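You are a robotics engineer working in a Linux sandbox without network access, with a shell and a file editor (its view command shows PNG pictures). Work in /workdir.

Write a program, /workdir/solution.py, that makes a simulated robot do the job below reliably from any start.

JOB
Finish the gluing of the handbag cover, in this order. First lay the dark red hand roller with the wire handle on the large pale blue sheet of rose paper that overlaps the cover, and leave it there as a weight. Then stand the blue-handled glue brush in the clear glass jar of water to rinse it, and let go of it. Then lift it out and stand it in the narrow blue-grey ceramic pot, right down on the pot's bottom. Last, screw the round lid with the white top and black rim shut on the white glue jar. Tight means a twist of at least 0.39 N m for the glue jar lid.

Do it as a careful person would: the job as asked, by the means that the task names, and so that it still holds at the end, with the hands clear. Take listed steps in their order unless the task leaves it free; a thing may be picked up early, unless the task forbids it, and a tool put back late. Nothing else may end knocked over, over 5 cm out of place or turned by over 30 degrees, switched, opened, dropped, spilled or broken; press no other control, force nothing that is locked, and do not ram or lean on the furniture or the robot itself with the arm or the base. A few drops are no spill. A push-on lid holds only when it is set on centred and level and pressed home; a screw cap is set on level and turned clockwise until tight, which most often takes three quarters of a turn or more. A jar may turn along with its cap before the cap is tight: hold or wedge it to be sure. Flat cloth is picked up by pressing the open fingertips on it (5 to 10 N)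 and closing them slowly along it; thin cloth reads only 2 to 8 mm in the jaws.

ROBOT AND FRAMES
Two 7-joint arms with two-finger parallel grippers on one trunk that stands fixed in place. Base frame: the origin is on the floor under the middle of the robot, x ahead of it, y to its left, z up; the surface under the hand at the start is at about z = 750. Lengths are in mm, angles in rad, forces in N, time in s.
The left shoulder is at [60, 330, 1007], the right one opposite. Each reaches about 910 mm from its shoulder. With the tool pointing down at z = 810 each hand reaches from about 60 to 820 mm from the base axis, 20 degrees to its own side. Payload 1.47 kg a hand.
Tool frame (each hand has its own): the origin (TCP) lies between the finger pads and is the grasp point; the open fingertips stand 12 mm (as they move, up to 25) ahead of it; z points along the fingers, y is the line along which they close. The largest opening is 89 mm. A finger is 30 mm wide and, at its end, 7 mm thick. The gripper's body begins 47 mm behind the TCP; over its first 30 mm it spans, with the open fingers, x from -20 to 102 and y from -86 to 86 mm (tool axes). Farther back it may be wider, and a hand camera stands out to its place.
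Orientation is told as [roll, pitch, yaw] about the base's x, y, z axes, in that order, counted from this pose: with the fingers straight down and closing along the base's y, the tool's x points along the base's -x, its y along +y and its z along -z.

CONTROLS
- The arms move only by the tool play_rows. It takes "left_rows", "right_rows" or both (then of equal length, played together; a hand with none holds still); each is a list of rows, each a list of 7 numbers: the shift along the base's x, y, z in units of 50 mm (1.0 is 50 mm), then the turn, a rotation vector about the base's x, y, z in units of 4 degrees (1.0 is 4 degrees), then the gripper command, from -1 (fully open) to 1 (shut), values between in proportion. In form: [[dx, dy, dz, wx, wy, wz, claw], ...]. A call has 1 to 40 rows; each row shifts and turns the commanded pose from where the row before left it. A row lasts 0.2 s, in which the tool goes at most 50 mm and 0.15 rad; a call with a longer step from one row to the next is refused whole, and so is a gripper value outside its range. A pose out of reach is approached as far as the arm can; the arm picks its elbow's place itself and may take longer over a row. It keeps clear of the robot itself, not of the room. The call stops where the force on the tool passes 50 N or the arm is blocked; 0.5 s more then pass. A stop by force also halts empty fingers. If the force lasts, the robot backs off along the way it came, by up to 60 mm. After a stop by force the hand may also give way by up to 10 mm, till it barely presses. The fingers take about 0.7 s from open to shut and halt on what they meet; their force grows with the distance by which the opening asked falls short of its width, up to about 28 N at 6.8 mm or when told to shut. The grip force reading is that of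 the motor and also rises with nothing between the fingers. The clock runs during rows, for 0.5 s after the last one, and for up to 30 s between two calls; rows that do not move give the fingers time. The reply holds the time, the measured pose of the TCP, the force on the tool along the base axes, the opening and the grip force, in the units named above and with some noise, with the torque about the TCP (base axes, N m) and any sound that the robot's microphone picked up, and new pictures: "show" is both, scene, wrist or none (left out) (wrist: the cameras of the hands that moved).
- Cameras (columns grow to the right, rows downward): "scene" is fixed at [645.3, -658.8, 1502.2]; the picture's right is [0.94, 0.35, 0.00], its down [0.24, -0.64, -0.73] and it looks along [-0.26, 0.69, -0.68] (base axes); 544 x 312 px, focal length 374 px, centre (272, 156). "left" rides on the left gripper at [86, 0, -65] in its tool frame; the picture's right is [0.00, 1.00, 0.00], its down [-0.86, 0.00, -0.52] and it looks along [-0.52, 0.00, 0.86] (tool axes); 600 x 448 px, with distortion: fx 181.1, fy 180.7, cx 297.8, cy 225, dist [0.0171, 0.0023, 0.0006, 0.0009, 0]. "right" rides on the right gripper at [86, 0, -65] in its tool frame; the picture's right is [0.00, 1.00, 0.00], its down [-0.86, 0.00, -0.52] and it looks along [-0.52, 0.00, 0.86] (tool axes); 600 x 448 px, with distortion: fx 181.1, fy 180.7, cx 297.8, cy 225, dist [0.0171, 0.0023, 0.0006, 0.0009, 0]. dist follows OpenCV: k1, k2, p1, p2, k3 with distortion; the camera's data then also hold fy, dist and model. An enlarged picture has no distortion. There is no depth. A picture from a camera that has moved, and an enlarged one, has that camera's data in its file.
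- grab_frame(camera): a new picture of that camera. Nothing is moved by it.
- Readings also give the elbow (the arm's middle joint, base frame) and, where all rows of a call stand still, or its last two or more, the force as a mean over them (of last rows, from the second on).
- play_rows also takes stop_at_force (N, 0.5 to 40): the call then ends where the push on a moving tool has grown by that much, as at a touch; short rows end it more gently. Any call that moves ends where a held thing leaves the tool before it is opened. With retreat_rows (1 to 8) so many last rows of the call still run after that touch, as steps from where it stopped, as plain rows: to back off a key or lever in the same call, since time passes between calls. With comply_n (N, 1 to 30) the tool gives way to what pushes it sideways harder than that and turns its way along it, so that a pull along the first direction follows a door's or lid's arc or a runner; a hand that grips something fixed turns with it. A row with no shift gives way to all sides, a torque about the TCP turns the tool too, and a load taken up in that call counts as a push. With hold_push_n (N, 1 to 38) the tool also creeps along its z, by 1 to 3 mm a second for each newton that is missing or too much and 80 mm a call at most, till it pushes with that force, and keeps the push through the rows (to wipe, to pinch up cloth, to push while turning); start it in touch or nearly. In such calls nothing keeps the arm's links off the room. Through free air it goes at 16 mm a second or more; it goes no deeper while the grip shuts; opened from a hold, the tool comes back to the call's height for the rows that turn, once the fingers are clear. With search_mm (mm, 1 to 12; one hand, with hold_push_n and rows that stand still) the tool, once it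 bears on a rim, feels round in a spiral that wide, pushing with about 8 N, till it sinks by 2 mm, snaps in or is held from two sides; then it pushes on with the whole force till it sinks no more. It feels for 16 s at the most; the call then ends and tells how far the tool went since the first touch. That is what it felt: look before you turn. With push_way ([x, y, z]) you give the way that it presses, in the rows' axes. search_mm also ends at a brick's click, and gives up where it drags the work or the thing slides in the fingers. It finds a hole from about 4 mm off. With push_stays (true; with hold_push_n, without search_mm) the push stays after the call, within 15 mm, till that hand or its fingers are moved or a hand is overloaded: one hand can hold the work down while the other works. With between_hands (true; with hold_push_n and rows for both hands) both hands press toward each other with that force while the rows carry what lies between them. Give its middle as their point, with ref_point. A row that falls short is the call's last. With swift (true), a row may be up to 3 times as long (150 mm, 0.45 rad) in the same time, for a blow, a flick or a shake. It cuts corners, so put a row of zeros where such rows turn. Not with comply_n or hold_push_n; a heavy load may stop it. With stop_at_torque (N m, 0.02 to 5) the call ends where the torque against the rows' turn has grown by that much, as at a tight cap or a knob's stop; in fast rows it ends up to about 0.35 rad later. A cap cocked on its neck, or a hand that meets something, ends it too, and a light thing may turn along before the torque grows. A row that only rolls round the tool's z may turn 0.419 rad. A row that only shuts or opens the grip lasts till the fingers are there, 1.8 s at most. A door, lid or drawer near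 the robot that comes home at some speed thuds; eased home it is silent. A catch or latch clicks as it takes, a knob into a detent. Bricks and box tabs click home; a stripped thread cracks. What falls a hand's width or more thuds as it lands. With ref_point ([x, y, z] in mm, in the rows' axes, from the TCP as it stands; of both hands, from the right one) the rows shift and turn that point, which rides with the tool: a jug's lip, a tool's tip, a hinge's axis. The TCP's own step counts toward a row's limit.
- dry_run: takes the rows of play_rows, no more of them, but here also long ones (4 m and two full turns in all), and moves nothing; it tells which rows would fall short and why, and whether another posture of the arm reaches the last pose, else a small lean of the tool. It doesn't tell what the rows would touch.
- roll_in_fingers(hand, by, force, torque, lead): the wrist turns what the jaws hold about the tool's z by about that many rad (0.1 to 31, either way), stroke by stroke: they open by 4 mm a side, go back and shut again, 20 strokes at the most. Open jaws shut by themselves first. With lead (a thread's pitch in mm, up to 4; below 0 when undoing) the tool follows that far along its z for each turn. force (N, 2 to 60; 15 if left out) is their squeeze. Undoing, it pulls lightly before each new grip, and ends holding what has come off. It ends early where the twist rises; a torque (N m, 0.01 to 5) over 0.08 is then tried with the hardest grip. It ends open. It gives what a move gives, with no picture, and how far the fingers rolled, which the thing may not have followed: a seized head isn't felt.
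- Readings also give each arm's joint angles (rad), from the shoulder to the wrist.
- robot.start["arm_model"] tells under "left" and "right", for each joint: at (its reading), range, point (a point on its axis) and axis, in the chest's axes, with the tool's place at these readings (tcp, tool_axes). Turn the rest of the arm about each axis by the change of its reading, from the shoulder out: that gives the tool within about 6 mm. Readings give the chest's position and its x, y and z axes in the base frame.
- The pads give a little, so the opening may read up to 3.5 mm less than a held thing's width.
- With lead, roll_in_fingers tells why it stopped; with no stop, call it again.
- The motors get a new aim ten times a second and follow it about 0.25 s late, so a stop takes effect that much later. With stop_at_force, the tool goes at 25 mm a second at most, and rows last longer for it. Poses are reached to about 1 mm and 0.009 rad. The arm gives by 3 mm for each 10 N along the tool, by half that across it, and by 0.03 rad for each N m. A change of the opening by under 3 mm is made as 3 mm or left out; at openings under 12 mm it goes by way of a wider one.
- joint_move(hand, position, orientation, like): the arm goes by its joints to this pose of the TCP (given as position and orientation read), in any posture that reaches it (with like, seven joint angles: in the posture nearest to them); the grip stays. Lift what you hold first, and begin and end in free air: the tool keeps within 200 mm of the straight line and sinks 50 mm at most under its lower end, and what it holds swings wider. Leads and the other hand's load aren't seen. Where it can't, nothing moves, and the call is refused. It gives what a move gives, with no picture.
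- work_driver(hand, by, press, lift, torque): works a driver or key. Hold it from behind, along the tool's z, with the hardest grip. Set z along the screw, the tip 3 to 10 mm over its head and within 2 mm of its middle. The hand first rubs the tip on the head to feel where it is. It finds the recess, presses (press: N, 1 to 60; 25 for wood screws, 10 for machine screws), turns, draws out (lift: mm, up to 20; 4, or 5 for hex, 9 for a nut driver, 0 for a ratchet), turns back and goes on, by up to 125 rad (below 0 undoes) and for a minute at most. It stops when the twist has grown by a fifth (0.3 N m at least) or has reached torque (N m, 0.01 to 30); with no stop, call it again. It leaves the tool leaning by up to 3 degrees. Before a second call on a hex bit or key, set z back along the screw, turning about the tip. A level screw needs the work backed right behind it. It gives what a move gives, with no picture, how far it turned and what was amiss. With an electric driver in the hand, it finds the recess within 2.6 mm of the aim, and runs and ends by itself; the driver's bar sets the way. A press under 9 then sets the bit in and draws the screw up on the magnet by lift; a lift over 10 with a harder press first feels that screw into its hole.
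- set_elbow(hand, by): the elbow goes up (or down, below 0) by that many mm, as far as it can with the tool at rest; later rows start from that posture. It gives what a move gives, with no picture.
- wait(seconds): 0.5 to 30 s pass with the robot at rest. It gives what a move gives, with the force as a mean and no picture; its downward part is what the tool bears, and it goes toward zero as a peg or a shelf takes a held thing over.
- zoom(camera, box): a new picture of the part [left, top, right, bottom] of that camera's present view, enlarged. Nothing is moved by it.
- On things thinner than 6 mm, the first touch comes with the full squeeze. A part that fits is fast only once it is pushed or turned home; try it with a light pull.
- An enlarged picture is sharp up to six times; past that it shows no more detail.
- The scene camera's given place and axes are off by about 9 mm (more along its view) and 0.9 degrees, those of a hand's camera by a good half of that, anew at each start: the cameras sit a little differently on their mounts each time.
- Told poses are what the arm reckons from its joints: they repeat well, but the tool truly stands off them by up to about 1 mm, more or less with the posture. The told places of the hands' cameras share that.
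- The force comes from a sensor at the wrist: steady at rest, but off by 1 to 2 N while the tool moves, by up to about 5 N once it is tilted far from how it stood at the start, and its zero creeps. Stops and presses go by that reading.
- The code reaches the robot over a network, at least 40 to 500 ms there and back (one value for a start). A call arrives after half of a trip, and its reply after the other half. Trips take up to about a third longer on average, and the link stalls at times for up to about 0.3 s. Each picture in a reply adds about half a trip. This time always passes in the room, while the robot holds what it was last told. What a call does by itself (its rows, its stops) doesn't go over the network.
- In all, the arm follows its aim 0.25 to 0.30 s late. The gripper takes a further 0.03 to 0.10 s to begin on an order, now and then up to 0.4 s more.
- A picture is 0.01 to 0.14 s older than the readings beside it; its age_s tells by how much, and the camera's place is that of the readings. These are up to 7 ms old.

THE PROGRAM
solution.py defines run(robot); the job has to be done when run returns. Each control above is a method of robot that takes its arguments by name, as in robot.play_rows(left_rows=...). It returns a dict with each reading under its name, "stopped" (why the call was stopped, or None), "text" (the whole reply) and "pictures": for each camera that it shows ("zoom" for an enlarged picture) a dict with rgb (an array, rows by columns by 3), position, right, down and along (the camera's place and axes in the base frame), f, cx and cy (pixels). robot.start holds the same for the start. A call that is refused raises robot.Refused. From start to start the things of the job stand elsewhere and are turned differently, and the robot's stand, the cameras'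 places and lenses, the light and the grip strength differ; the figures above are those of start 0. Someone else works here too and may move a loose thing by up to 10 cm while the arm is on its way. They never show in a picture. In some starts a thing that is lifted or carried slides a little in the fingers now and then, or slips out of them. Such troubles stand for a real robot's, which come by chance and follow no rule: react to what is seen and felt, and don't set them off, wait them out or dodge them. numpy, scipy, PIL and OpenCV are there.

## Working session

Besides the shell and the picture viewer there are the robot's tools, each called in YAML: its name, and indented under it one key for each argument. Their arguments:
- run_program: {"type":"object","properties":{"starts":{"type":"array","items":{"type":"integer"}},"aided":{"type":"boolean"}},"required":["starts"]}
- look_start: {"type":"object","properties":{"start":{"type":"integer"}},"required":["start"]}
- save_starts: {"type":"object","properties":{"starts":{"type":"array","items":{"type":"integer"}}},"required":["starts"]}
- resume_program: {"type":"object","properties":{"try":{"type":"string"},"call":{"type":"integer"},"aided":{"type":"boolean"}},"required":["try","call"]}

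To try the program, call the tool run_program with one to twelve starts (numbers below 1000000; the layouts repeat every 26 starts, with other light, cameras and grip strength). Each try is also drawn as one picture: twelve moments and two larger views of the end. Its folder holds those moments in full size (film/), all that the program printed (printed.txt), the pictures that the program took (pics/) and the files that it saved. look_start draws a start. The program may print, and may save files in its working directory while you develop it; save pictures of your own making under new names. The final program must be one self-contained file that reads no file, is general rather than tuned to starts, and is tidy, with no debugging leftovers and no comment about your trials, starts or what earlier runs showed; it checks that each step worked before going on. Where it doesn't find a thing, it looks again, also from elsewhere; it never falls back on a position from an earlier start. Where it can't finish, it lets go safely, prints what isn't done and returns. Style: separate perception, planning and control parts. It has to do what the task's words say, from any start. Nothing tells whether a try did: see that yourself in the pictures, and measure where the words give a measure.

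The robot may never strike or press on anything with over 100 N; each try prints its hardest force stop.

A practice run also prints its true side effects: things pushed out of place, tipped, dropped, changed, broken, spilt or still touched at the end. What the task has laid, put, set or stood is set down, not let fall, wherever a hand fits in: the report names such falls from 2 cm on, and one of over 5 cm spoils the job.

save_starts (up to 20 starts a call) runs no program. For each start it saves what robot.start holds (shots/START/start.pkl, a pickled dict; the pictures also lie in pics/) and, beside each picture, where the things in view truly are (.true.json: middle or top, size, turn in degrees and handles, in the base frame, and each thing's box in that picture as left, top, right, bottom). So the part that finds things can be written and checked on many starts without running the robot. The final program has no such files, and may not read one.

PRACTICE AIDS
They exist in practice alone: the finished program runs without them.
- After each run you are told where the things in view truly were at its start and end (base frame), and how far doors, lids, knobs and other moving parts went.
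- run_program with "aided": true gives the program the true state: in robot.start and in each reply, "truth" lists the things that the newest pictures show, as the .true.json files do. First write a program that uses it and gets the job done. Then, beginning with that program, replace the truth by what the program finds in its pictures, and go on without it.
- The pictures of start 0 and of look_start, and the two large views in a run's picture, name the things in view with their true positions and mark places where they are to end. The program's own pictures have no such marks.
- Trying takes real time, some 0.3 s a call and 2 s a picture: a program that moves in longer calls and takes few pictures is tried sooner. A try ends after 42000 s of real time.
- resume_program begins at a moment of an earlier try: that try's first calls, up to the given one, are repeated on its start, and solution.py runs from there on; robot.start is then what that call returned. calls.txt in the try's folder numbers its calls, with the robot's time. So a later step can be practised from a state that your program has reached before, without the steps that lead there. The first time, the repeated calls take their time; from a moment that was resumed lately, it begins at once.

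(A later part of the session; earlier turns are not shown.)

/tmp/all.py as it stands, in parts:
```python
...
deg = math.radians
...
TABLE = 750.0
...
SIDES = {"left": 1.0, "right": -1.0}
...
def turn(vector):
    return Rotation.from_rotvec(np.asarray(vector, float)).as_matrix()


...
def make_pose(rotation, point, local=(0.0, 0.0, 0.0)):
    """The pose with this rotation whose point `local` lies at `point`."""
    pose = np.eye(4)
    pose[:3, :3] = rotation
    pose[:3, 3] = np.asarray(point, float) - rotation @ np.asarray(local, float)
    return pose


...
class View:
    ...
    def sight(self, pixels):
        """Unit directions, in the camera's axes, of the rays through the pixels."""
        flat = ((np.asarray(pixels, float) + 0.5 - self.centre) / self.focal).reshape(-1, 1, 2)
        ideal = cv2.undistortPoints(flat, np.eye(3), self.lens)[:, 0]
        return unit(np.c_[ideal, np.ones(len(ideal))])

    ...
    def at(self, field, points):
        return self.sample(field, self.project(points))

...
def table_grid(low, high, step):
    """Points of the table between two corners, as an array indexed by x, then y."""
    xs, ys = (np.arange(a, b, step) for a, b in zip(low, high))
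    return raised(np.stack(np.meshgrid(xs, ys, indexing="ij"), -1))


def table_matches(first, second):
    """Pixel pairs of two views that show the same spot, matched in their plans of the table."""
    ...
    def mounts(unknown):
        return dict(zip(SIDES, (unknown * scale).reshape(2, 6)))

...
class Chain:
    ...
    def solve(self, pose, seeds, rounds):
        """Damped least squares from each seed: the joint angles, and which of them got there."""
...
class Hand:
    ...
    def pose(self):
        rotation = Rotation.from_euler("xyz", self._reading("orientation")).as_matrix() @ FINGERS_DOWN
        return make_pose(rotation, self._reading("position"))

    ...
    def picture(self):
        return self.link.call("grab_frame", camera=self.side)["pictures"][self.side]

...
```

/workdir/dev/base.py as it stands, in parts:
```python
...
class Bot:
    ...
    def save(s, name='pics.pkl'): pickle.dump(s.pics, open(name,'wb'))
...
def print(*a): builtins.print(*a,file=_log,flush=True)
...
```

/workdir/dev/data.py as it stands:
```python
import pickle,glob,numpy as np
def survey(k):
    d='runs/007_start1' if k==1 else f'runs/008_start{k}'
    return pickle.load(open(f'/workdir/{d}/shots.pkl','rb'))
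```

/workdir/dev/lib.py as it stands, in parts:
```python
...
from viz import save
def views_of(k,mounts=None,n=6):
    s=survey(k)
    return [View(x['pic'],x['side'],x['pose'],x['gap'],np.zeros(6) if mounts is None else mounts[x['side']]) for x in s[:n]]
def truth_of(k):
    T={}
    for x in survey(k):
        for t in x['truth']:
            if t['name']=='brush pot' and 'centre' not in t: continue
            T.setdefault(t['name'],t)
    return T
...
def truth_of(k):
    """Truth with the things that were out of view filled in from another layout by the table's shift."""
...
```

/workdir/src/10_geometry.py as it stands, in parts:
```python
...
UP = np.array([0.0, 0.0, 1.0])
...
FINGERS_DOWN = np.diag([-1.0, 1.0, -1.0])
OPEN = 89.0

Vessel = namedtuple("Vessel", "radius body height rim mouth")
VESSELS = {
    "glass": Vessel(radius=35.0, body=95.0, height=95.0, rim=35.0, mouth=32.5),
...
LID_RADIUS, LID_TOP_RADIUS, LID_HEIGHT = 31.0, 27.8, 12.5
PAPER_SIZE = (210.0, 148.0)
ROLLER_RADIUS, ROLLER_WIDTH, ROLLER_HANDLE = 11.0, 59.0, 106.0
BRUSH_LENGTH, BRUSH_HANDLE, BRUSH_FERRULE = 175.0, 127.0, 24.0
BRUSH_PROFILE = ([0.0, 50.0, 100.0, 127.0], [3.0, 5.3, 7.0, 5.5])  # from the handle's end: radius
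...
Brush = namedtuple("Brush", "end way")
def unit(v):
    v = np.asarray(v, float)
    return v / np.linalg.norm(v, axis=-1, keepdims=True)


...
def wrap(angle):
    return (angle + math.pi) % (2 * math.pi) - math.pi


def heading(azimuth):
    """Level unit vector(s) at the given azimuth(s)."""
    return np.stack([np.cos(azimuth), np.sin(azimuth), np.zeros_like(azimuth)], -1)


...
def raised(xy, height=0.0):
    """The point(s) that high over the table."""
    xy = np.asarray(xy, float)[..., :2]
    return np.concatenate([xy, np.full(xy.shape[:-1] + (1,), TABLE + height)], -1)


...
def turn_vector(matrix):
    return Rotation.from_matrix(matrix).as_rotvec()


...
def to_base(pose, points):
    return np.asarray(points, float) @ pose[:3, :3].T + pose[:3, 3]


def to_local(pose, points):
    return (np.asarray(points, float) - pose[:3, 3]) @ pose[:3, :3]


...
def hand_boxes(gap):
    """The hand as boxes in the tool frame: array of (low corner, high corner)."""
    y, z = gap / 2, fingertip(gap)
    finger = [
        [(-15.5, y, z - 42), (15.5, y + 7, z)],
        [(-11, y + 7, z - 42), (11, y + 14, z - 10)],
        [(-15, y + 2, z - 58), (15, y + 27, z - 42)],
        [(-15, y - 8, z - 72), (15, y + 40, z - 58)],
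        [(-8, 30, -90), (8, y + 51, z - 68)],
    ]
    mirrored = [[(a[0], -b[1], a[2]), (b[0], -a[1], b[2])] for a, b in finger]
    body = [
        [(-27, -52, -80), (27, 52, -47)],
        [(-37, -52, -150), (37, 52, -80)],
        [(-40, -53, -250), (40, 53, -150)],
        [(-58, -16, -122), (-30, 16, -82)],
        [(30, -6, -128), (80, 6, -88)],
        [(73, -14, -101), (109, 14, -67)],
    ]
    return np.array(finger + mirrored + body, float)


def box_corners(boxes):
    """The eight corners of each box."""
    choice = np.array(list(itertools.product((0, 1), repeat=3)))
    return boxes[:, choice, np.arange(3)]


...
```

View /workdir/v/a.png

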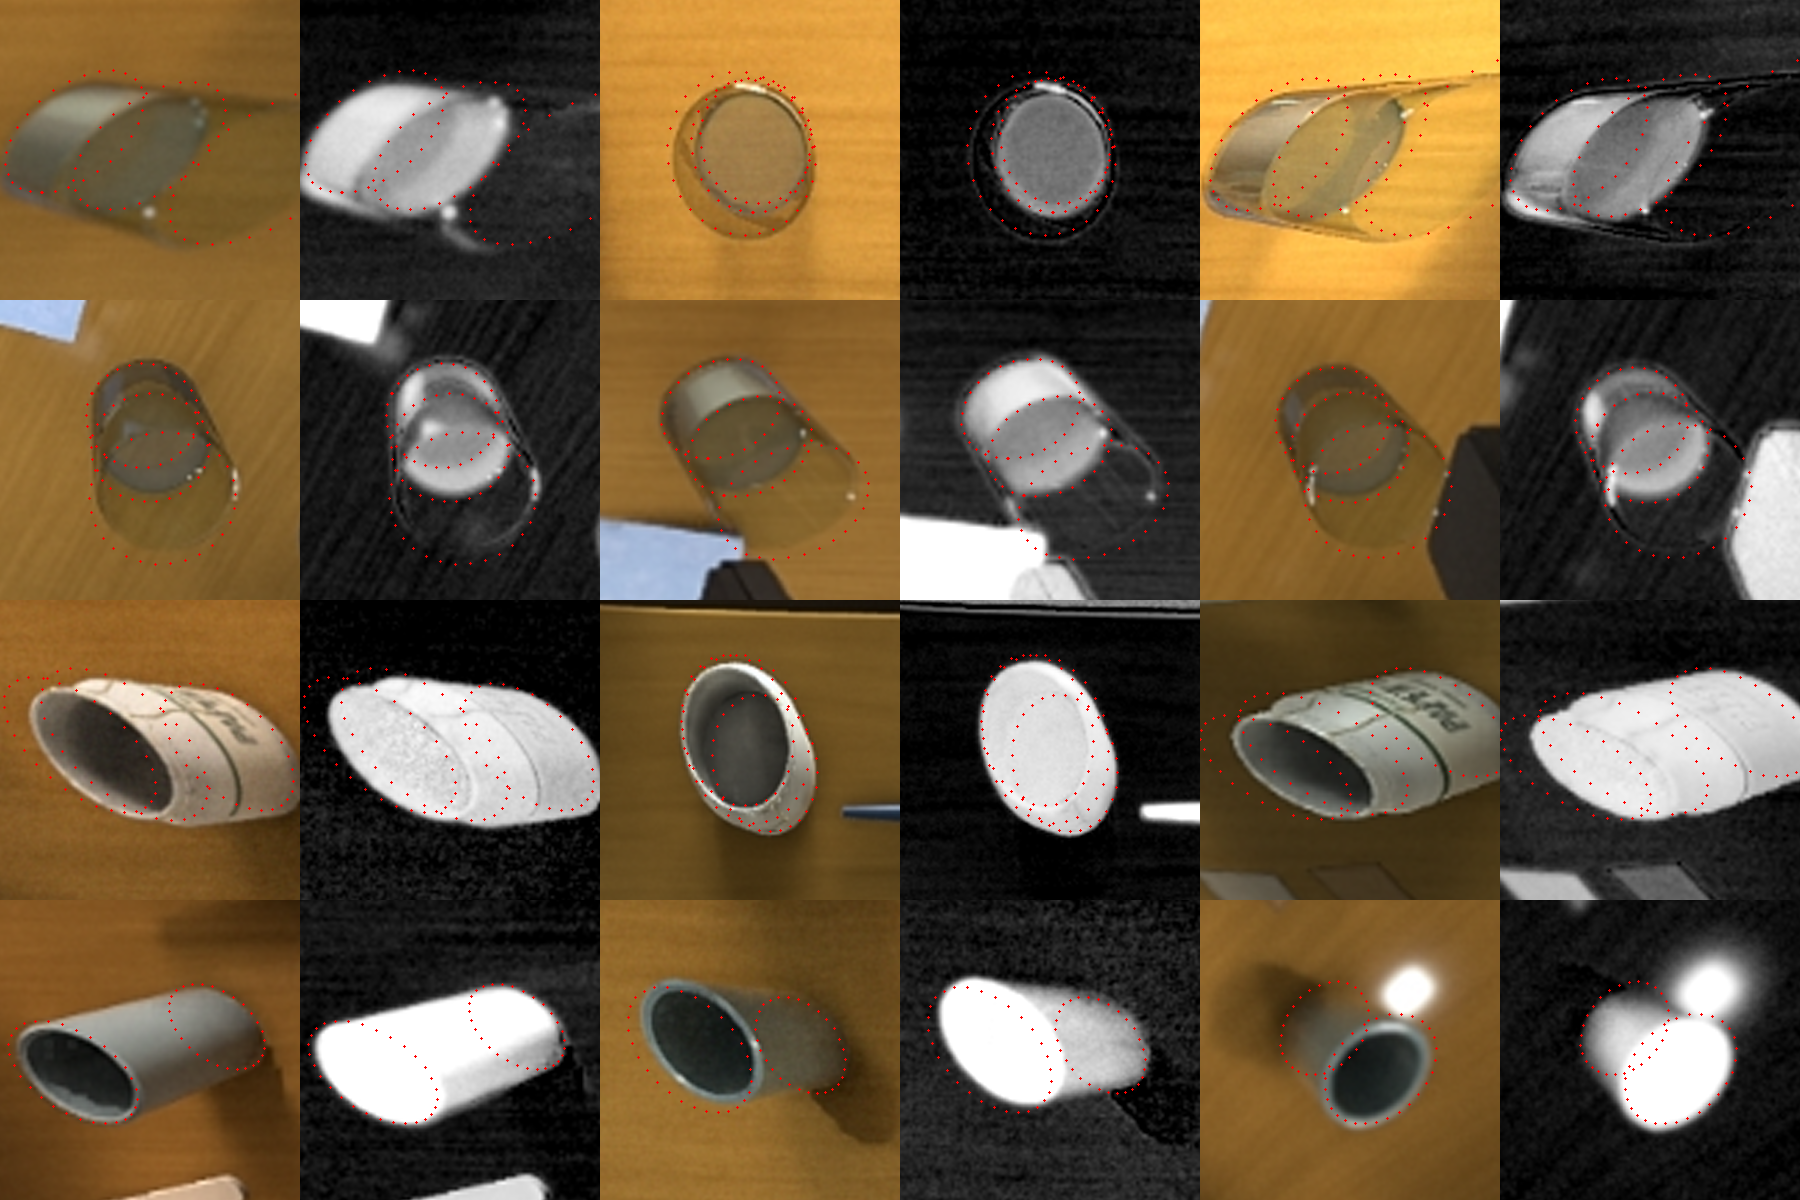

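```bash
cd /workdir/dev; cat > t_cal2.py <<'EOF'
from lib import *
np.set_printoptions(precision=2,suppress=True,linewidth=170)
def cal(V,matches,extra):
    sc=np.tile([5,5,9,.009,.009,.009,.01,.01,.01,.005],2)*np.tile([1]*6+list(extra),2)
    def res(u,tol,raw=False):
        m=dict(zip(SIDES,(u*sc).reshape(2,-1))); P={v:v.told@make_pose(turn(m[v.side][3:6]),m[v.side][:3]) for v in V}
        out=[0.5*u]
        for a,sa,b,sb in matches:
            sp=[]
            for v,s in ((a,sa),(b,sb)):
                e=m[v.side][6:]; xy=s[:,:2]/s[:,2:]; xy=(xy*(1+e[0])+e[1:3])*(1+e[3]*(xy**2).sum(1,keepdims=True))
                r=np.c_[xy,np.ones(len(xy))]@P[v][:3,:3].T; eye=P[v][:3,3]; sp.append(eye+r*(TABLE-eye[2])/r[:,2:])
            out.append((sp[0]-sp[1])[:,:2].ravel()/tol)
        return np.concatenate(out)
    u=np.zeros(20)
    for tol in (4,1.5,.6): r=optimize.least_squares(res,u,loss='cauchy',args=(tol,),max_nfev=25); u=r.x
    return (u*sc).reshape(2,-1),r.cost,np.abs(r.fun[20:])*.6
for k in (0,4,7,9,12):
    V=views_of(k); print(k,[(v.focal,v.centre,v.lens[:2]*100) for v in (V[0],V[3])])
    matches=[]
    for a,b in itertools.combinations(V,2):
        h,t=table_matches(a,b)
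        if len(h): matches.append((a,a.sight(h),b,b.sight(t)))
    for extra in ((0,0,0,0),(1,0,0,0),(1,1,1,1)):
        m,c,r=cal(V,matches,extra); print('  ',round(c),np.percentile(r,[25,50,75]),*[np.r_[x[:3],np.degrees(x[3:6]),x[6:]*100] for x in m])
EOF
python3 t_cal2.py
```

```text
0 [(array([181.1, 180.7]), array([297.8, 225. ]), array([1.71, 0.23])), (array([181.1, 180.7]), array([297.8, 225. ]), array([1.71, 0.23]))]
   3368 [0.94 3.   6.71] [ 4.03  0.64  3.83  0.59 -0.57  0.56  0.   -0.   -0.   -0.  ] [ 3.55  4.43  4.14  1.25 -0.26  0.69  0.    0.    0.    0.  ]
   3354 [0.91 2.97 6.61] [ 3.66  2.36 11.69  0.86 -0.53  0.5   1.85  0.   -0.    0.  ] [ 3.85  1.05 -6.22  0.78 -0.26  0.69 -2.53  0.    0.    0.  ]
   3314 [0.89 2.76 6.48] [ 3.97  0.65 -5.8  -0.65 -0.26  0.57 -2.36 -0.58 -2.17  0.73] [ 5.49  2.32 -1.69  1.5  -1.01  0.5  -1.76  1.    1.02 -0.46]
4 [(array([181.1, 180.7]), array([297.8, 225. ]), array([1.71, 0.23])), (array([181.1, 180.7]), array([297.8, 225. ]), array([1.71, 0.23]))]
   3400 [1.41 3.73 7.16] [ 1.85 -5.25 15.05 -0.26  0.05 -0.63 -0.    0.   -0.   -0.  ] [ 1.41 -0.06  4.82  0.01 -0.33  1.14  0.    0.    0.    0.  ]
   3344 [1.33 3.58 7.22] [ 3.3   2.   37.93  0.95 -0.11 -0.57  5.86  0.   -0.   -0.  ] [ 4.9   1.88 17.65  0.44 -0.75  1.09  3.53  0.    0.    0.  ]
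   3212 [0.98 3.11 7.47] [11.67 -1.21 -2.87 -2.1   0.21 -0.82 -4.07 -2.54 -4.54  0.39] [-9.3   2.59  2.2  -0.49 -0.53  1.03 -0.8   2.96 -1.91  0.3 ]
7 [(array([181.1, 180.7]), array([297.8, 225. ]), array([1.71, 0.23])), (array([181.1, 180.7]), array([297.8, 225. ]), array([1.71, 0.23]))]
   2887 [1.17 2.92 6.73] [ 2.78  0.83  1.51  0.55 -0.06 -0.35 -0.   -0.    0.   -0.  ] [ 4.56 -2.64 17.75  0.16 -1.4   0.66  0.    0.    0.    0.  ]
   2860 [1.16 2.76 6.78] [ 0.58  2.98 14.74  0.84  0.16 -0.1   3.88  0.    0.   -0.  ] [ 3.44 -1.1  21.16  0.33 -1.29  0.61  0.9   0.    0.    0.  ]
   2794 [0.97 2.78 6.01] [ -2.22   1.72 -10.06  -0.81   0.22  -0.24  -1.24   0.59  -2.47  -0.3 ] [-3.67 -2.76 19.15  0.66 -1.15  0.72  0.75  1.47  0.78 -0.61]
9 [(array([181.1, 180.7]), array([297.8, 225. ]), array([1.71, 0.23])), (array([181.1, 180.7]), array([297.8, 225. ]), array([1.71, 0.23]))]
   2630 [1.15 2.98 6.77] [ 4.68  2.12 10.44  0.25 -0.13 -0.22  0.    0.    0.   -0.  ] [ 4.    0.64 21.02 -0.07 -0.42 -0.24  0.    0.    0.    0.  ]
   2581 [1.03 2.8  6.96] [ 2.98  6.72 23.17  0.82  0.   -0.17  3.35 -0.   -0.    0.  ] [ 4.35  3.03 27.11  0.23 -0.39 -0.41  1.92  0.    0.    0.  ]
   2561 [1.01 2.7  6.84] [ 4.52  6.96 13.66  0.2   0.1  -0.16  1.12 -0.57 -1.1   0.2 ] [ 3.75  3.2  31.5   0.07 -0.3  -0.36  2.74 -0.06 -0.35  1.03]
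12 [(array([181.1, 180.7]), array([297.8, 225. ]), array([1.71, 0.23])), (array([181.1, 180.7]), array([297.8, 225. ]), array([1.71, 0.23]))]
   2806 [1.34 3.32 6.97] [ 0.37 -4.14 -8.64 -0.18 -0.02 -0.57 -0.   -0.   -0.    0.  ] [ 7.03 -1.01  5.54  0.31 -0.33  0.38  0.    0.    0.    0.  ]
   2787 [1.25 3.23 7.03] [ 1.61  2.11  6.9   0.67 -0.22 -0.47  3.81 -0.   -0.   -0.  ] [ 7.27  0.17  4.62  0.44 -0.38  0.44 -0.26  0.    0.    0.  ]
   2685 [0.95 2.88 6.6 ] [  1.45  -7.37 -24.72  -2.2   -0.05  -0.57  -3.93  -0.13  -2.96   1.02] [-2.29 -2.31 -0.53  0.19 -0.21  0.7  -1.73  1.88 -0.14 -0.61]
```

```bash
cd /workdir/dev; cat > t_cal3.py <<'EOF'
from lib import *
M=pickle.load(open('mounts.pkl','rb'))
k=4; V=views_of(k,M[k]); ims=[]
g=table_grid((150,-560),(900,560),1.3)
for i,j in ((0,1),(0,2),(3,4),(0,3)):
    a,b=V[i],V[j]; h,t=table_matches(a,b)
    im=np.dstack([a.at(a.rgb,g)[...,2]*1.5,b.at(b.rgb,g)[...,2]*1.5,b.at(b.rgb,g)[...,2]*1.5]).clip(0,255).astype(np.uint8).copy()
    def gp(v,px):
        r=v.sight(px)@v.pose[:3,:3].T; return v.eye+r*(TABLE-v.eye[2])/r[:,2:]
    for p,q in zip(gp(a,h),gp(b,t)):
        f=lambda p:(int((p[1]+560)/1.3),int((p[0]-150)/1.3))
        cv2.circle(im,f(p),2,(255,255,0),-1); cv2.line(im,f(p),f(p+(q-p)*4),(0,255,0),1)
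    ims.append(im)
save('a',ims,2)
EOF
python3 t_cal3.py
```

```text
(no output)
```

View /workdir/v/a.png

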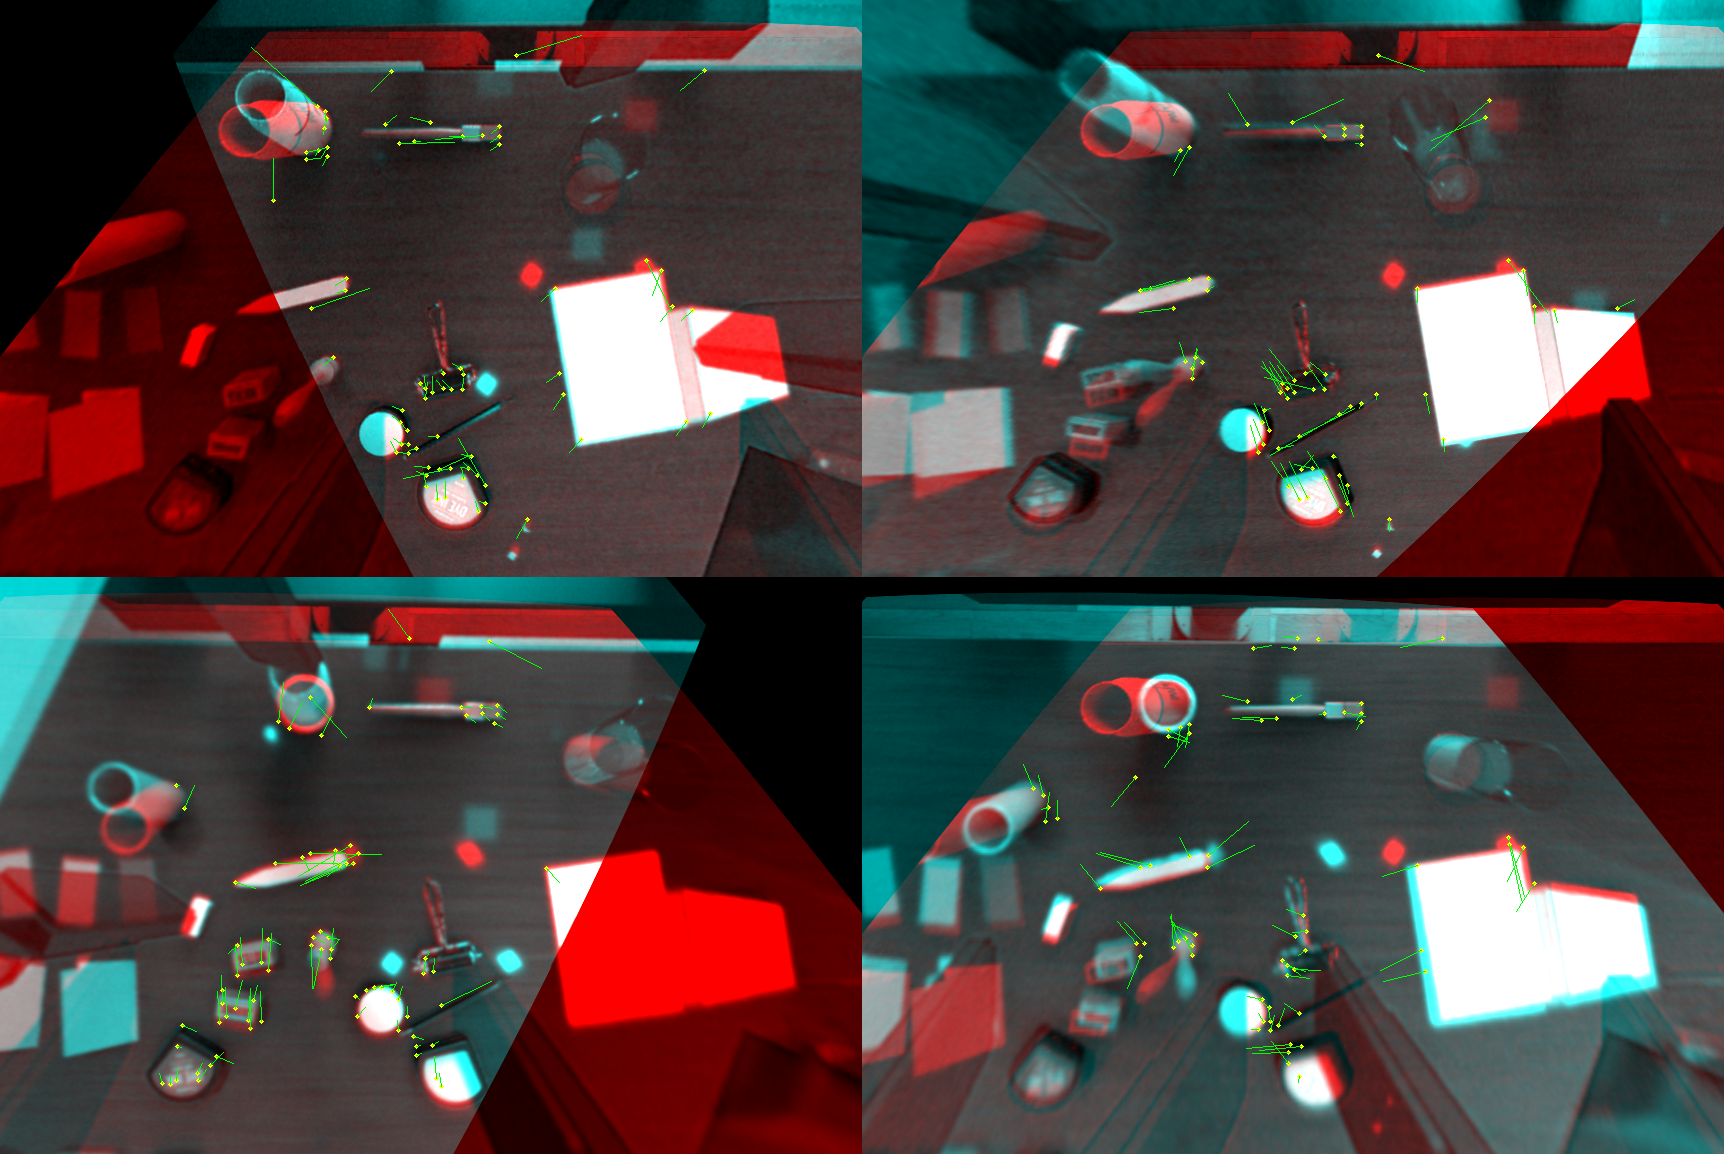

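```bash
cd /workdir; cat > src/20_views.py <<'EOF'
# =============================================================================
# Perception
# =============================================================================

def ramp(value, zero, one):
    return np.clip((value - zero) / (one - zero), 0.0, 1.0)


def table_grid(low, high, step):
    """Points of the table between two corners, as an array indexed by x, then y."""
    xs, ys = (np.arange(a, b, step) for a, b in zip(low, high))
    return raised(np.stack(np.meshgrid(xs, ys, indexing="ij"), -1))


class Camera:
    """A hand's camera. It sits a little off its told place, by a shift and a turn in its own axes."""

    PLAY = np.array([4.0, 4.0, 7.0, 0.009, 0.009, 0.009])

    def __init__(self):
        self.offset = np.zeros(6)

    def place(self, told, change=0.0):
        offset = self.offset + change
        return told @ make_pose(turn(offset[3:]), offset[:3])


class View:
    """A picture, with the geometry that ties its pixels to the base frame."""

    def __init__(self, picture, camera, tool, gap):
        self.rgb, self.camera, self.tool, self.gap = picture["rgb"], camera, tool, gap
        self.focal = np.array([picture["f"], picture.get("fy", picture["f"])])
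        self.centre = np.array([picture["cx"], picture["cy"]])
        self.lens = np.array(picture.get("dist", np.zeros(5)), float)
        axes = np.array([picture["right"], picture["down"], picture["along"]]).T
        self.told = make_pose(turn(turn_vector(axes)), picture["position"])
        self.refresh()

    def refresh(self):
        """Take over what is now known of the camera's place."""
        self.pose = self.camera.place(self.told)
        self.eye = self.pose[:3, 3]
        self.unhidden = np.ones(self.rgb.shape[:2], np.float32)
        for corners in box_corners(hand_boxes(self.gap)[:11] + [[-2.0], [2.0]]):
            corners[:, 2] = np.maximum(corners[:, 2], -72.0)
            outline = cv2.convexHull(np.round(self.project(to_base(self.tool, corners))).astype(np.int32))
            cv2.fillConvexPoly(self.unhidden, outline, 0.0)

    def project(self, points):
        """Pixels of the points; far outside the picture for those that are not ahead of the camera."""
        local = to_local(self.pose, points).astype(np.float32)
        depth = np.maximum(local[..., 2], 1e-3)
        x, y = np.clip(local[..., 0] / depth, -4, 4), np.clip(local[..., 1] / depth, -4, 4)
        k1, k2, p1, p2, k3 = self.lens.tolist()
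        (fx, fy), (cx, cy) = self.focal.tolist(), self.centre.tolist()
        r2 = x * x + y * y
        radial = 1 + r2 * (k1 + r2 * (k2 + r2 * k3))
        return np.stack([cx + fx * (x * radial + 2 * p1 * x * y + p2 * (r2 + 2 * x * x)),
                         cy + fy * (y * radial + 2 * p2 * x * y + p1 * (r2 + 2 * y * y))], -1) - PIXEL_ORIGIN

    def read(self, points, *images):
        """The images (of this view's size) where the points show in them; zero outside."""
        pixels = self.project(points).reshape(-1, 2)
        rows = np.pad(pixels, ((0, 1024 - len(pixels) % 1024), (0, 0))).reshape(-1, 1024, 2)
        return [cv2.remap(image, rows, None, cv2.INTER_LINEAR).reshape((-1,) + image.shape[2:])[:len(pixels)]
                .reshape(np.shape(points)[:-1] + image.shape[2:]) for image in images]

    @cached_property
    def colours(self):
        """Maps of how well each pixel fits the things' colours, all judged against the table's wood."""
        smooth = cv2.GaussianBlur(self.rgb.astype(np.float32) + 8.0, (0, 0), 0.6)
        samples, seen = self.read(table_grid(*WORK_AREA, 8.0), smooth, self.unhidden)
        samples = samples[seen > 0.99] if (seen > 0.99).sum() > 20 else smooth.reshape(-1, 3)
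        coolness = np.log(samples[:, 2] / samples[:, 0])
        wood = np.median(samples[coolness < np.percentile(coolness, 5) + 0.2], 0)
        r, g, b = np.moveaxis(smooth / wood, -1, 0)
        blue, green, light = np.log(b / r), np.log(g / np.sqrt(r * b)), np.log(r * g * b) / 3
        solid = ramp(blue, 0.15, 0.7)
        red = ramp(green, -0.3, -0.55)
        pale = ramp(light, 0.25, 0.5) * ramp(blue, 1.6, 1.45)
        return {
            "tint": b - r,
            "blush": r - g,
            "not wood": np.maximum(ramp(blue, 0.1, 0.35), red),
            "solid": solid,
            "dark": ramp(light, -0.2, -0.7),
            "red": red,
            "paper": pale * ramp(blue, 0.95, 1.15),
            "lid": pale * ramp(blue, 0.8, 1.0),
            "grey": solid * ramp(blue, 1.15, 1.0),
            "jar": solid * ramp(blue, 1.08, 0.96),
            "pot": solid * np.maximum(ramp(blue, 0.92, 1.02), ramp(light, -0.6, -1.0)) * ramp(light, 0.75, 0.55),
            "water": ramp(blue, 0.12, 0.35) * ramp(blue, 0.95, 0.75) * ramp(np.abs(light), 0.5, 0.3),
            "handle": ramp(blue, 0.7, 1.25) * ramp(light, 0.75, 0.55),
            "bristle": ramp(blue, 0.1, 0.25) * ramp(blue, 0.7, 0.5),
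        }


PIXEL_ORIGIN = 0.5
EOF
cat > src/22_shapes.py <<'EOF'
# A shape tells how a thing looks from `eye` in each of many placings (rows of numbers). A patch is
# a set of points that have a colour. An edge is a stretch of outline with that colour up to `depth`
# inside it and not outside; the map `step` falls right at the edge.
Patch = namedtuple("Patch", "colour points")
Edge = namedtuple("Edge", "colour step points outward depth")


def level_edge(colour, step, points, outward, eye, depth):
    """An edge along level lines that are seen from above."""
    return Edge(colour, step, points, unit(np.cross(points - eye, np.cross(UP, outward))), depth)


def rod_edge(colour, step, axis_points, way, radii, eye):
    """Both sides of a round rod."""
    side = unit(np.cross(way[:, None], axis_points - eye))
    outward = np.concatenate([side, -side], 1)
    radii = np.tile(radii, 2)
    return Edge(colour, step, np.tile(axis_points, (1, 2, 1)) + radii[:, None] * outward, outward, radii)


def rod_end(colour, step, centres, way, radius, eye):
    """The flat end of a round rod that points along `way`."""
    ray = unit(centres - eye)
    side = unit(np.cross(way, ray))
    outward = np.cross(ray, side)
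    points = centres + radius * np.cross(way, side) * np.sign(np.sum(np.cross(way, side) * outward, -1, keepdims=True))
    return Edge(colour, step, points[:, None], outward[:, None], 10.0)


class RoundShape:
    """An upright round thing, given by its radii at some heights; placed by x and y."""

    UNITS = np.array([1.0, 1.0])
    ROUND = heading(np.linspace(0, 2 * math.pi, 24, endpoint=False))

    def __init__(self, colour, outline, profile):
        self.colour, self.outline = colour, outline
        self.heights, self.radii = np.array(profile, float).T

    def placings(self, low, high):
        return table_grid(low, high, 5.0)[..., :2].reshape(-1, 2)

    def patches(self, placings):
        column = np.outer(np.linspace(0.0, self.heights[-1], 4), UP)
        spread = (column[:, None] + 0.5 * self.radii[-1] * self.ROUND[::8]).reshape(-1, 3)
        return [Patch(self.colour, raised(placings)[:, None] + spread)]

    def edges(self, placings, eye):
        feet = raised(placings)
        growth = 1.0 / np.maximum(eye[2] - TABLE - self.heights, 5.0)
        widest = ((((feet - eye) @ self.ROUND.T)[..., None] + self.radii) * growth).argmax(-1)
        ends = feet[:, None] + self.radii[widest, None] * self.ROUND + self.heights[widest, None] * UP
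        arcs = level_edge(self.outline, "tint", ends, self.ROUND, eye, 15.0)
        away = (feet - eye)[:, :2]
        swing = np.arccos(np.maximum(-1.0, -self.radii[0] / np.linalg.norm(away, axis=1, keepdims=True)))
        sides = heading(np.arctan2(away[:, 1:], away[:, :1]) + swing * np.repeat([-1.0, 1.0], 4))
        walls = feet[:, None] + self.radii[0] * sides + np.outer(np.tile([0.2, 0.4, 0.6, 0.8], 2), UP) * self.heights[1]
        return [arcs._replace(points=np.hstack([arcs.points, walls]), outward=np.hstack([arcs.outward, sides]))]


class LidShape(RoundShape):
    """The lid with its underside `height` over the table."""

    def __init__(self, height=0.0):
        self.top = height + LID_HEIGHT

    def patches(self, placings):
        return [Patch("lid", raised(placings, self.top)[:, None] + 0.6 * LID_TOP_RADIUS * self.ROUND[::3]),
                Patch("solid", raised(placings, self.top / 2)[:, None] + 0.8 * LID_RADIUS * self.ROUND[::3])]

    def edges(self, placings, eye):
        points = raised(placings, self.top)[:, None] + LID_TOP_RADIUS * self.ROUND
        return [level_edge("lid", "tint", points, self.ROUND, eye, 15.0)]


class TurnableShape:
    """A thing that lies on the table; placed by x, y and its heading."""

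    UNITS = np.array([1.0, 1.0, 0.012])
    STEP, HEADINGS = 6.0, np.arange(0.0, 2 * math.pi, deg(10))

    def placings(self, low, high):
        spots = table_grid(low, high, self.STEP)[..., :2].reshape(-1, 2)
        return np.c_[spots, np.zeros(len(spots))]

    @staticmethod
    def lay(placings, local, origin=True):
        """Points (or directions) given along, across and over the thing, for each placing."""
        along = heading(placings[:, 2])[:, None]
        local = np.asarray(local, float)
        turned_points = local[:, :1] * along + local[:, 1:2] * np.cross(UP, along) + local[:, 2:] * UP
        return turned_points + raised(placings)[:, None] if origin else turned_points


class PaperShape(TurnableShape):
    STEP, HEADINGS = 12.0, np.arange(0.0, math.pi, deg(6))

    def patches(self, placings):
        return [Patch("paper", raised(placings)[:, None] + np.vstack([r * RoundShape.ROUND[::2] for r in (35, 62)]))]

    def edges(self, placings, eye):
        half = np.array([*PAPER_SIZE, 0.0]) / 2
        outward = np.repeat(np.round(heading(np.arange(4) * math.pi / 2)), 10, 0)
        local = (outward + np.cross(UP, outward) * np.tile(np.linspace(-0.88, 0.88, 10), 4)[:, None]) * half + 0.6 * UP
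        return [level_edge("paper", "tint", self.lay(placings, local), self.lay(placings, outward, False), eye, 30.0)]


class RollerShape(TurnableShape):
    """Placed by the roller's middle and the heading from the handle to the roller."""

    STEP = 5.0

    def patches(self, placings):
        return [Patch("red", raised(placings, ROLLER_RADIUS)[:, None] + 4.0 * RoundShape.ROUND[::6])]

    def edges(self, placings, eye):
        along = heading(placings[:, 2])
        across = np.cross(UP, along)
        axle = self.lay(placings, [(0.0, y, ROLLER_RADIUS) for y in np.linspace(-22, 22, 5)])
        wire = self.lay(placings, [(-x, 0.0, 5.0) for x in np.linspace(40, ROLLER_HANDLE - 10, 8)])
        middle = raised(placings, ROLLER_RADIUS)
        ends = [rod_end("red", "blush", middle + s * across * ROLLER_WIDTH / 2, s * across, ROLLER_RADIUS, eye)
                for s in (-1, 1)]
        return [joined([rod_edge("red", "blush", axle, across, np.full(5, ROLLER_RADIUS), eye), *ends]),
                rod_edge("not wood", "not wood", wire, along, np.full(8, 6.0), eye)]


def joined(edges):
    """Edges of the same colour as one."""
    depth = np.concatenate([np.broadcast_to(edge.depth, edge.points.shape[1]) for edge in edges])
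    return edges[0]._replace(points=np.hstack([edge.points for edge in edges]),
                             outward=np.hstack([edge.outward for edge in edges]), depth=depth)


class LyingBrushShape(TurnableShape):
    """Placed by the thick part of the handle and the heading toward the bristles."""

    STEP, HEADINGS, THICK = 5.0, np.arange(0.0, 2 * math.pi, deg(5)), 95.0

    def brushes(self, placings):
        way = unit(heading(placings[:, 2]) - 0.045 * UP)
        return Brush(raised(placings, 7.0) - self.THICK * way, way)

    def patches(self, placings):
        return [Patch("handle", raised(placings, 7.0)[:, None])]

    def edges(self, placings, eye):
        end, way = self.brushes(placings)

        def axis(along):
            return end[:, None] + np.asarray(along)[:, None] * way[:, None]

        along = np.linspace(8.0, BRUSH_HANDLE - 8.0, 12)
        handle = joined([rod_edge("handle", "tint", axis(along), way, np.interp(along, *BRUSH_PROFILE), eye),
                         rod_end("handle", "tint", end, -way, 2.0, eye)])
        ferrule = rod_edge("grey", "tint", axis(BRUSH_HANDLE + np.array([6.0, 12.0, 18.0])), way, np.full(3, 8.0), eye)
        return [handle, joined([ferrule, rod_end("grey", "solid", axis([BRUSH_HANDLE + BRUSH_FERRULE])[:, 0], way, 4.0, eye)])]


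SHAPES = {
    "paper": PaperShape(),
    "lid": LidShape(),
    "roller": RollerShape(),
    "brush": LyingBrushShape(),
    "glass": RoundShape("water", "water", [(3.0, 33.0), (43.0, 33.0)]),
    "pot": RoundShape("pot", "solid", [(0.0, 26.0), (85.0, 26.0)]),
    "jar": RoundShape("jar", "solid", [(0.0, 33.0), (55.0, 33.0), (74.0, 27.3)]),
}
EOF
cat > src/24_fitting.py <<'EOF'
Finding = namedtuple("Finding", "placing score")


def pooled(values, weights):
    """The mean over the points and the views, made smaller where little of them is seen."""
    values, weights = np.array(values), np.array(weights)
    return (values * weights).sum((0, 2)) / np.maximum(weights.sum((0, 2)), 0.6 * values.shape[2])


def patch_scores(views, shape, placings):
    return [pooled(*zip(*(view.read(patch.points, view.colours[patch.colour], view.unhidden) for view in views)))
            for patch in shape.patches(placings)]


def edge_scores(views, shape, placings, margin):
    """For each edge: how much more of its colour lies `margin` inside it than that far outside."""
    def contrast(view, edge):
        reach = np.maximum(margin, 1.6 * np.linalg.norm(edge.points - view.eye, axis=-1) / view.focal[0])
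        offsets = np.stack([-np.minimum(reach, edge.depth), reach])[..., None]
        colour, seen = view.read(edge.points + offsets * edge.outward, view.colours[edge.colour], view.unhidden)
        return colour[0] - colour[1], seen[0] * seen[1]

    seen_edges = [[contrast(view, edge) for edge in shape.edges(placings, view.eye)] for view in views]
    return [pooled(*zip(*edge)) for edge in zip(*seen_edges)]


def scores(views, shape, placings, margin):
    """From 0 to 1: how well the views show the thing in each placing."""
    parts = patch_scores(views, shape, placings) + edge_scores(views, shape, placings, margin)
    return np.exp(np.log(np.maximum(parts, 0.003)).mean(0))


def trace_edges(view, shape, placing, reach):
    """Look across the outline for its true place: the planes through the eye there, and their weights."""
    planes, weights = [], []
    for edge in shape.edges(placing[None], view.eye):
        points, outward = edge.points[0], edge.outward[0]
        pixel = np.linalg.norm(points - view.eye, axis=1) / view.focal[0]
        offsets = np.maximum(reach, 3.5 * pixel)[:, None] * np.linspace(-1.0, 1.0, 31)
        step, colour, seen = view.read(points[:, None] + offsets[..., None] * outward[:, None],
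                                       view.colours[edge.step], view.colours[edge.colour], view.unhidden)
        fall = ndimage.gaussian_filter1d(-np.diff(step), 1.0, mode="nearest")
        inner, outer = ndimage.maximum_filter1d(colour, 10, origin=4), ndimage.minimum_filter1d(colour, 10, origin=-5)
        clarity = np.maximum(inner[:, :-1] - outer[:, 1:], 0.0)
        peak = (fall * clarity).argmax(1)
        rows = np.arange(len(points))
        share = np.maximum(fall - 0.5 * fall[rows, peak, None], 0.0) * (np.abs(np.arange(30) - peak[:, None]) < 7)
        offset = (share * (offsets[:, 1:] + offsets[:, :-1]) / 2).sum(1) / (share.sum(1) + 1e-9)
        ray = unit(points + offset[:, None] * outward - view.eye)
        planes.append(unit(outward - ray * np.sum(outward * ray, 1, keepdims=True)) @ view.pose[:3, :3])
        weights.append(ramp(clarity[rows, peak], 0.2, 0.6) * (seen.min(1) > 0.99) * (peak > 0) * (peak < 29))
    return np.vstack(planes), np.concatenate(weights)


def edge_misses(pose, shape, placing, planes):
    """The angles by which the outline misses the planes, seen from a camera at `pose`."""
    points = np.vstack([edge.points[0] for edge in shape.edges(placing[None], pose[:3, 3])])
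    return np.sum(unit(to_local(pose, points)) * planes, 1)


def robust_step(misses, slopes, weights, tolerance, drift, stiffness):
    """The change of the unknowns that best removes the misses, with outliers discounted."""
    change = np.zeros(slopes.shape[1])
    for _ in range(8):
        trust = weights / (1 + ((misses + slopes @ change) / tolerance) ** 2) / EDGE_NOISE ** 2
        change = -np.linalg.solve((slopes.T * trust) @ slopes + np.diag(stiffness),
                                  (slopes.T * trust) @ misses + stiffness * drift)
    return change


def settle(views, placed, reaches, cameras=()):
    """Fit the placings ({shape: placing}) to the edges seen, and with them the places of `cameras`."""
    placed = {shape: np.array(placing, float) for shape, placing in placed.items()}
    units = {**{shape: shape.UNITS for shape in placed}, **{camera: camera.PLAY / 10 for camera in cameras}}
    ends = np.cumsum([len(unit_steps) for unit_steps in units.values()])
    columns = {key: slice(end - len(units[key]), end) for key, end in zip(units, ends)}
    for reach in reaches:
        misses, slopes, weights = [], [], []
        for view, (shape, placing) in itertools.product(views, placed.items()):
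            planes, weight = trace_edges(view, shape, placing, reach)
            miss = edge_misses(view.pose, shape, placing, planes)
            slope = np.zeros((len(miss), ends[-1]))
            slope[:, columns[shape]] = np.transpose([edge_misses(view.pose, shape, placing + 0.1 * step, planes) - miss
                                                     for step in np.diag(shape.UNITS)]) / 0.1
            if view.camera in cameras:
                slope[:, columns[view.camera]] = np.transpose(
                    [edge_misses(view.camera.place(view.told, 0.1 * step), shape, placing, planes) - miss
                     for step in np.diag(units[view.camera])]) / 0.1
            misses.append(miss), slopes.append(slope), weights.append(weight)
        drift, stiffness = np.zeros(ends[-1]), np.full(ends[-1], 0.02)
        for camera in cameras:
            drift[columns[camera]] = camera.offset / units[camera]
        change = robust_step(np.concatenate(misses), np.vstack(slopes), np.concatenate(weights),
                             max(EDGE_NOISE, reach / 1500.0), drift, stiffness)
        for shape in placed:
            placed[shape] = placed[shape] + change[columns[shape]] * shape.UNITS
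        for camera in cameras:
            camera.offset = camera.offset + change[columns[camera]] * units[camera]
        for view in views if cameras else ():
            view.refresh()
    return placed


def best_of(values, count):
    return np.argsort(-values)[:count]


def find(views, shape, low, high, margin=3.0):
    """The placing between two corners of the table in which the views best show the thing."""
    placings = shape.placings(low, high)
    placings = placings[best_of(np.prod(patch_scores(views, shape, placings), 0), 250)]
    if isinstance(shape, TurnableShape):
        placings = np.c_[np.repeat(placings[:120, :2], len(shape.HEADINGS), 0), np.tile(shape.HEADINGS, len(placings[:120]))]
    return best_finding(views, shape, placings, margin)


def best_finding(views, shape, placings, margin=3.0):
    """Settle the most promising of the placings, and tell the best one."""
    rough = scores(views, shape, placings, max(margin, 6.0))
    findings = []
    while len(findings) < 3 and rough.max() > 0.6 * max([0.0, *(finding.score for finding in findings)]):
        start = placings[rough.argmax()]
        rough[np.linalg.norm((placings - start) / shape.UNITS, axis=1) < 25.0] = 0.0
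        placing = settle(views, {shape: start}, (margin + 7.0, margin + 3.0, margin))[shape]
        findings.append(Finding(placing, scores(views, shape, placing[None], margin)[0]))
    return max(findings, key=lambda finding: finding.score)


def calibrate(views):
    """Find how the cameras sit, by making all views agree on the outlines of the things."""
    cameras = list(dict.fromkeys(view.camera for view in views))
    for names, margin, reaches in ((("paper", "lid"), 12.0, (25, 18, 12, 8)),
                                   (("paper", "lid", "pot", "jar", "brush"), 6.0, (10, 6, 4, 3))):
        findings = {SHAPES[name]: find(views, SHAPES[name], *WORK_AREA, margin) for name in names}
        placed = {shape: finding.placing for shape, finding in findings.items() if finding.score > 0.4}
        if placed:
            settle(views, placed, reaches, cameras)
EOF
python3 - <<'EOF'
import re
p='/workdir/src/10_geometry.py'; s=open(p).read()
s=s.replace('OPEN = 89.0\n','OPEN = 89.0\nWORK_AREA = (120.0, -540.0), (900.0, 540.0)\nEDGE_NOISE = 0.002\n')
s=s.replace('[(-27, -52, -80), (27, 52, -47)]','[(-31, -52, -80), (31, 52, -47)]')
s=s.replace("return v / np.linalg.norm(v, axis=-1, keepdims=True)","return v / np.maximum(np.linalg.norm(v, axis=-1, keepdims=True), 1e-12)")
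open(p,'w').write(s)
p='/workdir/dev/lib.py'; s=open(p).read()
s=re.sub(r"def views_of.*?\n(?=def truth_of)",'''def views_of(k,mounts=None,n=6):
    C={s:Camera() for s in SIDES}
    if mounts is not None:
        for s in C: C[s].offset=np.array(mounts[s])
    return [View(x['pic'],C[x['side']],x['pose'],x['gap']) for x in survey(k)[:n]]
''',s,flags=re.S)
s+='''
def true_placings(k):
    T=truth_of(k); b=T['glue brush']['centre']
    return dict(paper=[*np.mean(T['rose paper']['corners'],0)[:2],deg(9.9)],lid=T['glue jar lid']['centre'][:2],roller=[*T['brayer roller']['centre'][:2],deg(12.5)],
        brush=[b[0],b[1]+7.5,deg(90)],glass=T['rinsing jar']['centre'][:2],pot=T['brush pot']['centre'][:2],jar=T['glue jar']['centre'][:2])
def perr(n,p,t):
    e=np.array(p)-t
    if len(e)==3: e[2]=np.degrees(wrap(e[2]*2)/2 if n=='paper' else wrap(e[2]))
    return e
np.set_printoptions(precision=1,suppress=True,linewidth=190)
'''
open(p,'w').write(s)
EOF
cat > dev/t_cal.py <<'EOF'
from lib import *
M={}; E={}
for k in range(13):
    V=views_of(k); t=time.time(); calibrate(V); M[k]=m={'left':V[0].camera.offset,'right':V[3].camera.offset}; t1=time.time()
    T=true_placings(k); F={n:find(V,S,*WORK_AREA) for n,S in SHAPES.items()}
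    print(k,round(t1-t,1),round(time.time()-t1,1),*[np.r_[m[s][:3],np.degrees(m[s][3:])] for s in SIDES])
    print('    ',*[f"{n} {f.score:.2f}{perr(n,f.placing,T[n])}" for n,f in F.items()])
pickle.dump(M,open('/workdir/dev/mounts.pkl','wb'))
EOF
cd dev; python3 t_cal.py
```

```text
0 2.3 1.8 [ 3.1  0.4  2.5  0.5 -0.5  0.7] [ 4.1 -0.7 -0.2  0.4 -0.2  0.7]
     paper 0.91[-0.  -0.6 -0.3] lid 0.73[-66.4 494.8] roller 0.67[-0.6 -3.1 -7.6] brush 0.24[486.6  45.6 106.1] glass 0.83[1.  0.6] pot 0.45[435.6 671.5] jar 0.95[-0.3  0.6]
1 2.1 1.5 [-0.2 -3.4  0.6  0.8 -0.  -0.5] [-4.4 -3.2 -9.8 -0.2 -0.6 -0.1]
     paper 0.91[-1.7 -0.5 -0.1] lid 0.76[-68.4 494.3] roller 0.73[-1.3 -2.9 -5.8] brush 0.78[-2.6 -2.   0.1] glass 0.82[-1.4 -0.5] pot 0.53[365.7 513.4] jar 0.92[-1.3  0. ]
2 2.0 1.6 [ 3.4  1.   0.9  0.3  0.2 -0.5] [-1.1 -3.8  8.2  0.   0.7 -0.6]
     paper 0.92[-1.7 -0.1  0.1] lid 0.73[-69.7 494.8] roller 0.68[-1.3  2.   1.4] brush 0.81[-0.6 -3.2 -0.2] glass 0.72[-2.  -0.7] pot 0.38[-63.2 425.4] jar 0.93[-0.6 -1.2]
3 2.0 1.6 [ 3.9  3.1  7.2 -0.1 -0.1  0.8] [-2.7  1.9  0.4 -0.3 -0.2  0.2]
     paper 0.92[ 0.5 -1.7 -0.6] lid 0.73[-65.1 492.4] roller 0.68[-0.8 -6.  -8.8] brush 0.79[-0.3  0.2 -0.6] glass 0.74[1.7 1.4] pot 0.35[-189.3  489.4] jar 0.96[0.1 1. ]
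4 2.1 1.6 [ 0.2 -1.4  6.7 -0.2  0.2  0.2] [ 2.5  3.8 -3.7  0.1 -0.3  0.5]
     paper 0.91[ 1.1 -1.9 -0.7] lid 0.78[-65.7 495.3] roller 0.66[-2.   0.6  1.8] brush 0.77[-0.9  1.1 -1. ] glass 0.82[1.2 1.2] pot 0.76[-2.3 -1.6] jar 0.91[-2.2  0.8]
5 2.1 1.6 [-0.4  3.4 -4.2  1.1 -0.5 -0.1] [ 1.2  2.3  7.1  0.3  0.3 -0.1]
     paper 0.92[-1.2 -0.9 -0.2] lid 0.78[-69.4 495.6] roller 0.71[-2.5  2.4  1.2] brush 0.82[-0.8  0.7 -0.4] glass 0.70[0.1 0.5] pot 0.47[489.3 703.3] jar 0.87[-0.7  0.3]
6 2.1 1.7 [ 1.   0.2  4.   0.4  0.2 -0. ] [-1.2  6.  -0.8 -0.1  0.4 -0.1]
     paper 0.91[-1.7 -1.3 -0.4] lid 0.76[-67.9 494.9] roller 0.68[-2.4 -5.7 -8.5] brush 0.78[-2.1  0.5 -0.6] glass 0.64[-0.2  0.9] pot 0.05[-374.  280.] jar 0.87[-2.4  0.4]
7 2.4 1.6 [ 0.5  0.3 -6.6  0.1  0.2  0.1] [-3.8 -0.3 11.2  0.1 -0.3  0.3]
     paper 0.90[ 0.4 -0.8 -0.3] lid 0.74[-67.4 496.8] roller 0.69[-0.9  2.   2.2] brush 0.79[-0.4  0.8 -0.1] glass 0.86[1.4 0.4] pot 0.53[452.3 780.1] jar 0.92[0.  0.5]
8 2.2 1.6 [-0.5  2.5 -0.6  0.6 -0.3  0. ] [-4.   3.5  1.2  0.  -0.1 -0.1]
     paper 0.91[ 0.7 -0.7 -0.5] lid 0.76[-64.8 494.8] roller 0.67[-0.7 -4.2 -7.2] brush 0.32[483.3  43.3 105.5] glass 0.89[0.4 1.2] pot 0.53[308.9 443.3] jar 0.93[-1.  -1.1]
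9 2.2 1.7 [ 1.8  2.7  4.3 -0.   0.1  0.1] [ 0.8  2.1 13.8 -0.2  0.  -0.1]
     paper 0.90[-0.5 -0.4 -0.2] lid 0.77[-68.3 498.8] roller 0.70[-1.2  1.  -3.1] brush 0.80[ 0.5  1.  -0.6] glass 0.64[0.5 1. ] pot 0.79[1.3 1.1] jar 0.94[0.7 1. ]
10 2.0 1.5 [-1.3  3.1 -7.3  0.2  0.7  0.1] [ 1.4  1.  -5.3 -0.1  0.6 -0.7]
     paper 0.92[-1.7 -0.6  0. ] lid 0.77[-128.1  484.7] roller 0.67[-1.1 -4.1 -7.5] brush 0.32[483.5  43.1 101.2] glass 0.84[ 0.2 -1.1] pot 0.15[-248.2  325.5] jar 0.91[ 1.  -2.4]
11 2.0 1.6 [-1.   7.1 -2.6 -0.1  0.3 -0.2] [-2.   0.3  5.3  0.1  0.5 -0.6]
     paper 0.93[-1.2 -0.5 -0. ] lid 0.62[-61.  475.5] roller 0.69[-2.1  2.1  1.7] brush 0.82[-0.4 -1.7 -0.2] glass 0.86[-0.9  0.2] pot 0.48[338.5 446.7] jar 0.87[-0.2 -1.4]
12 2.3 1.7 [  0.1   3.  -16.3   0.3  -0.1   0. ] [ 0.8  0.7 -3.5  0.2  0.5  0.2]
     paper 0.91[ 0.6 -1.  -0.6] lid 0.76[-123.9  484.4] roller 0.68[-1.1 -4.1 -7.5] brush 0.81[-0.9  0.2 -0.9] glass 0.77[-0.1  0.3] pot 0.11[-168.  184.] jar 0.97[-1.9 -0. ]
```

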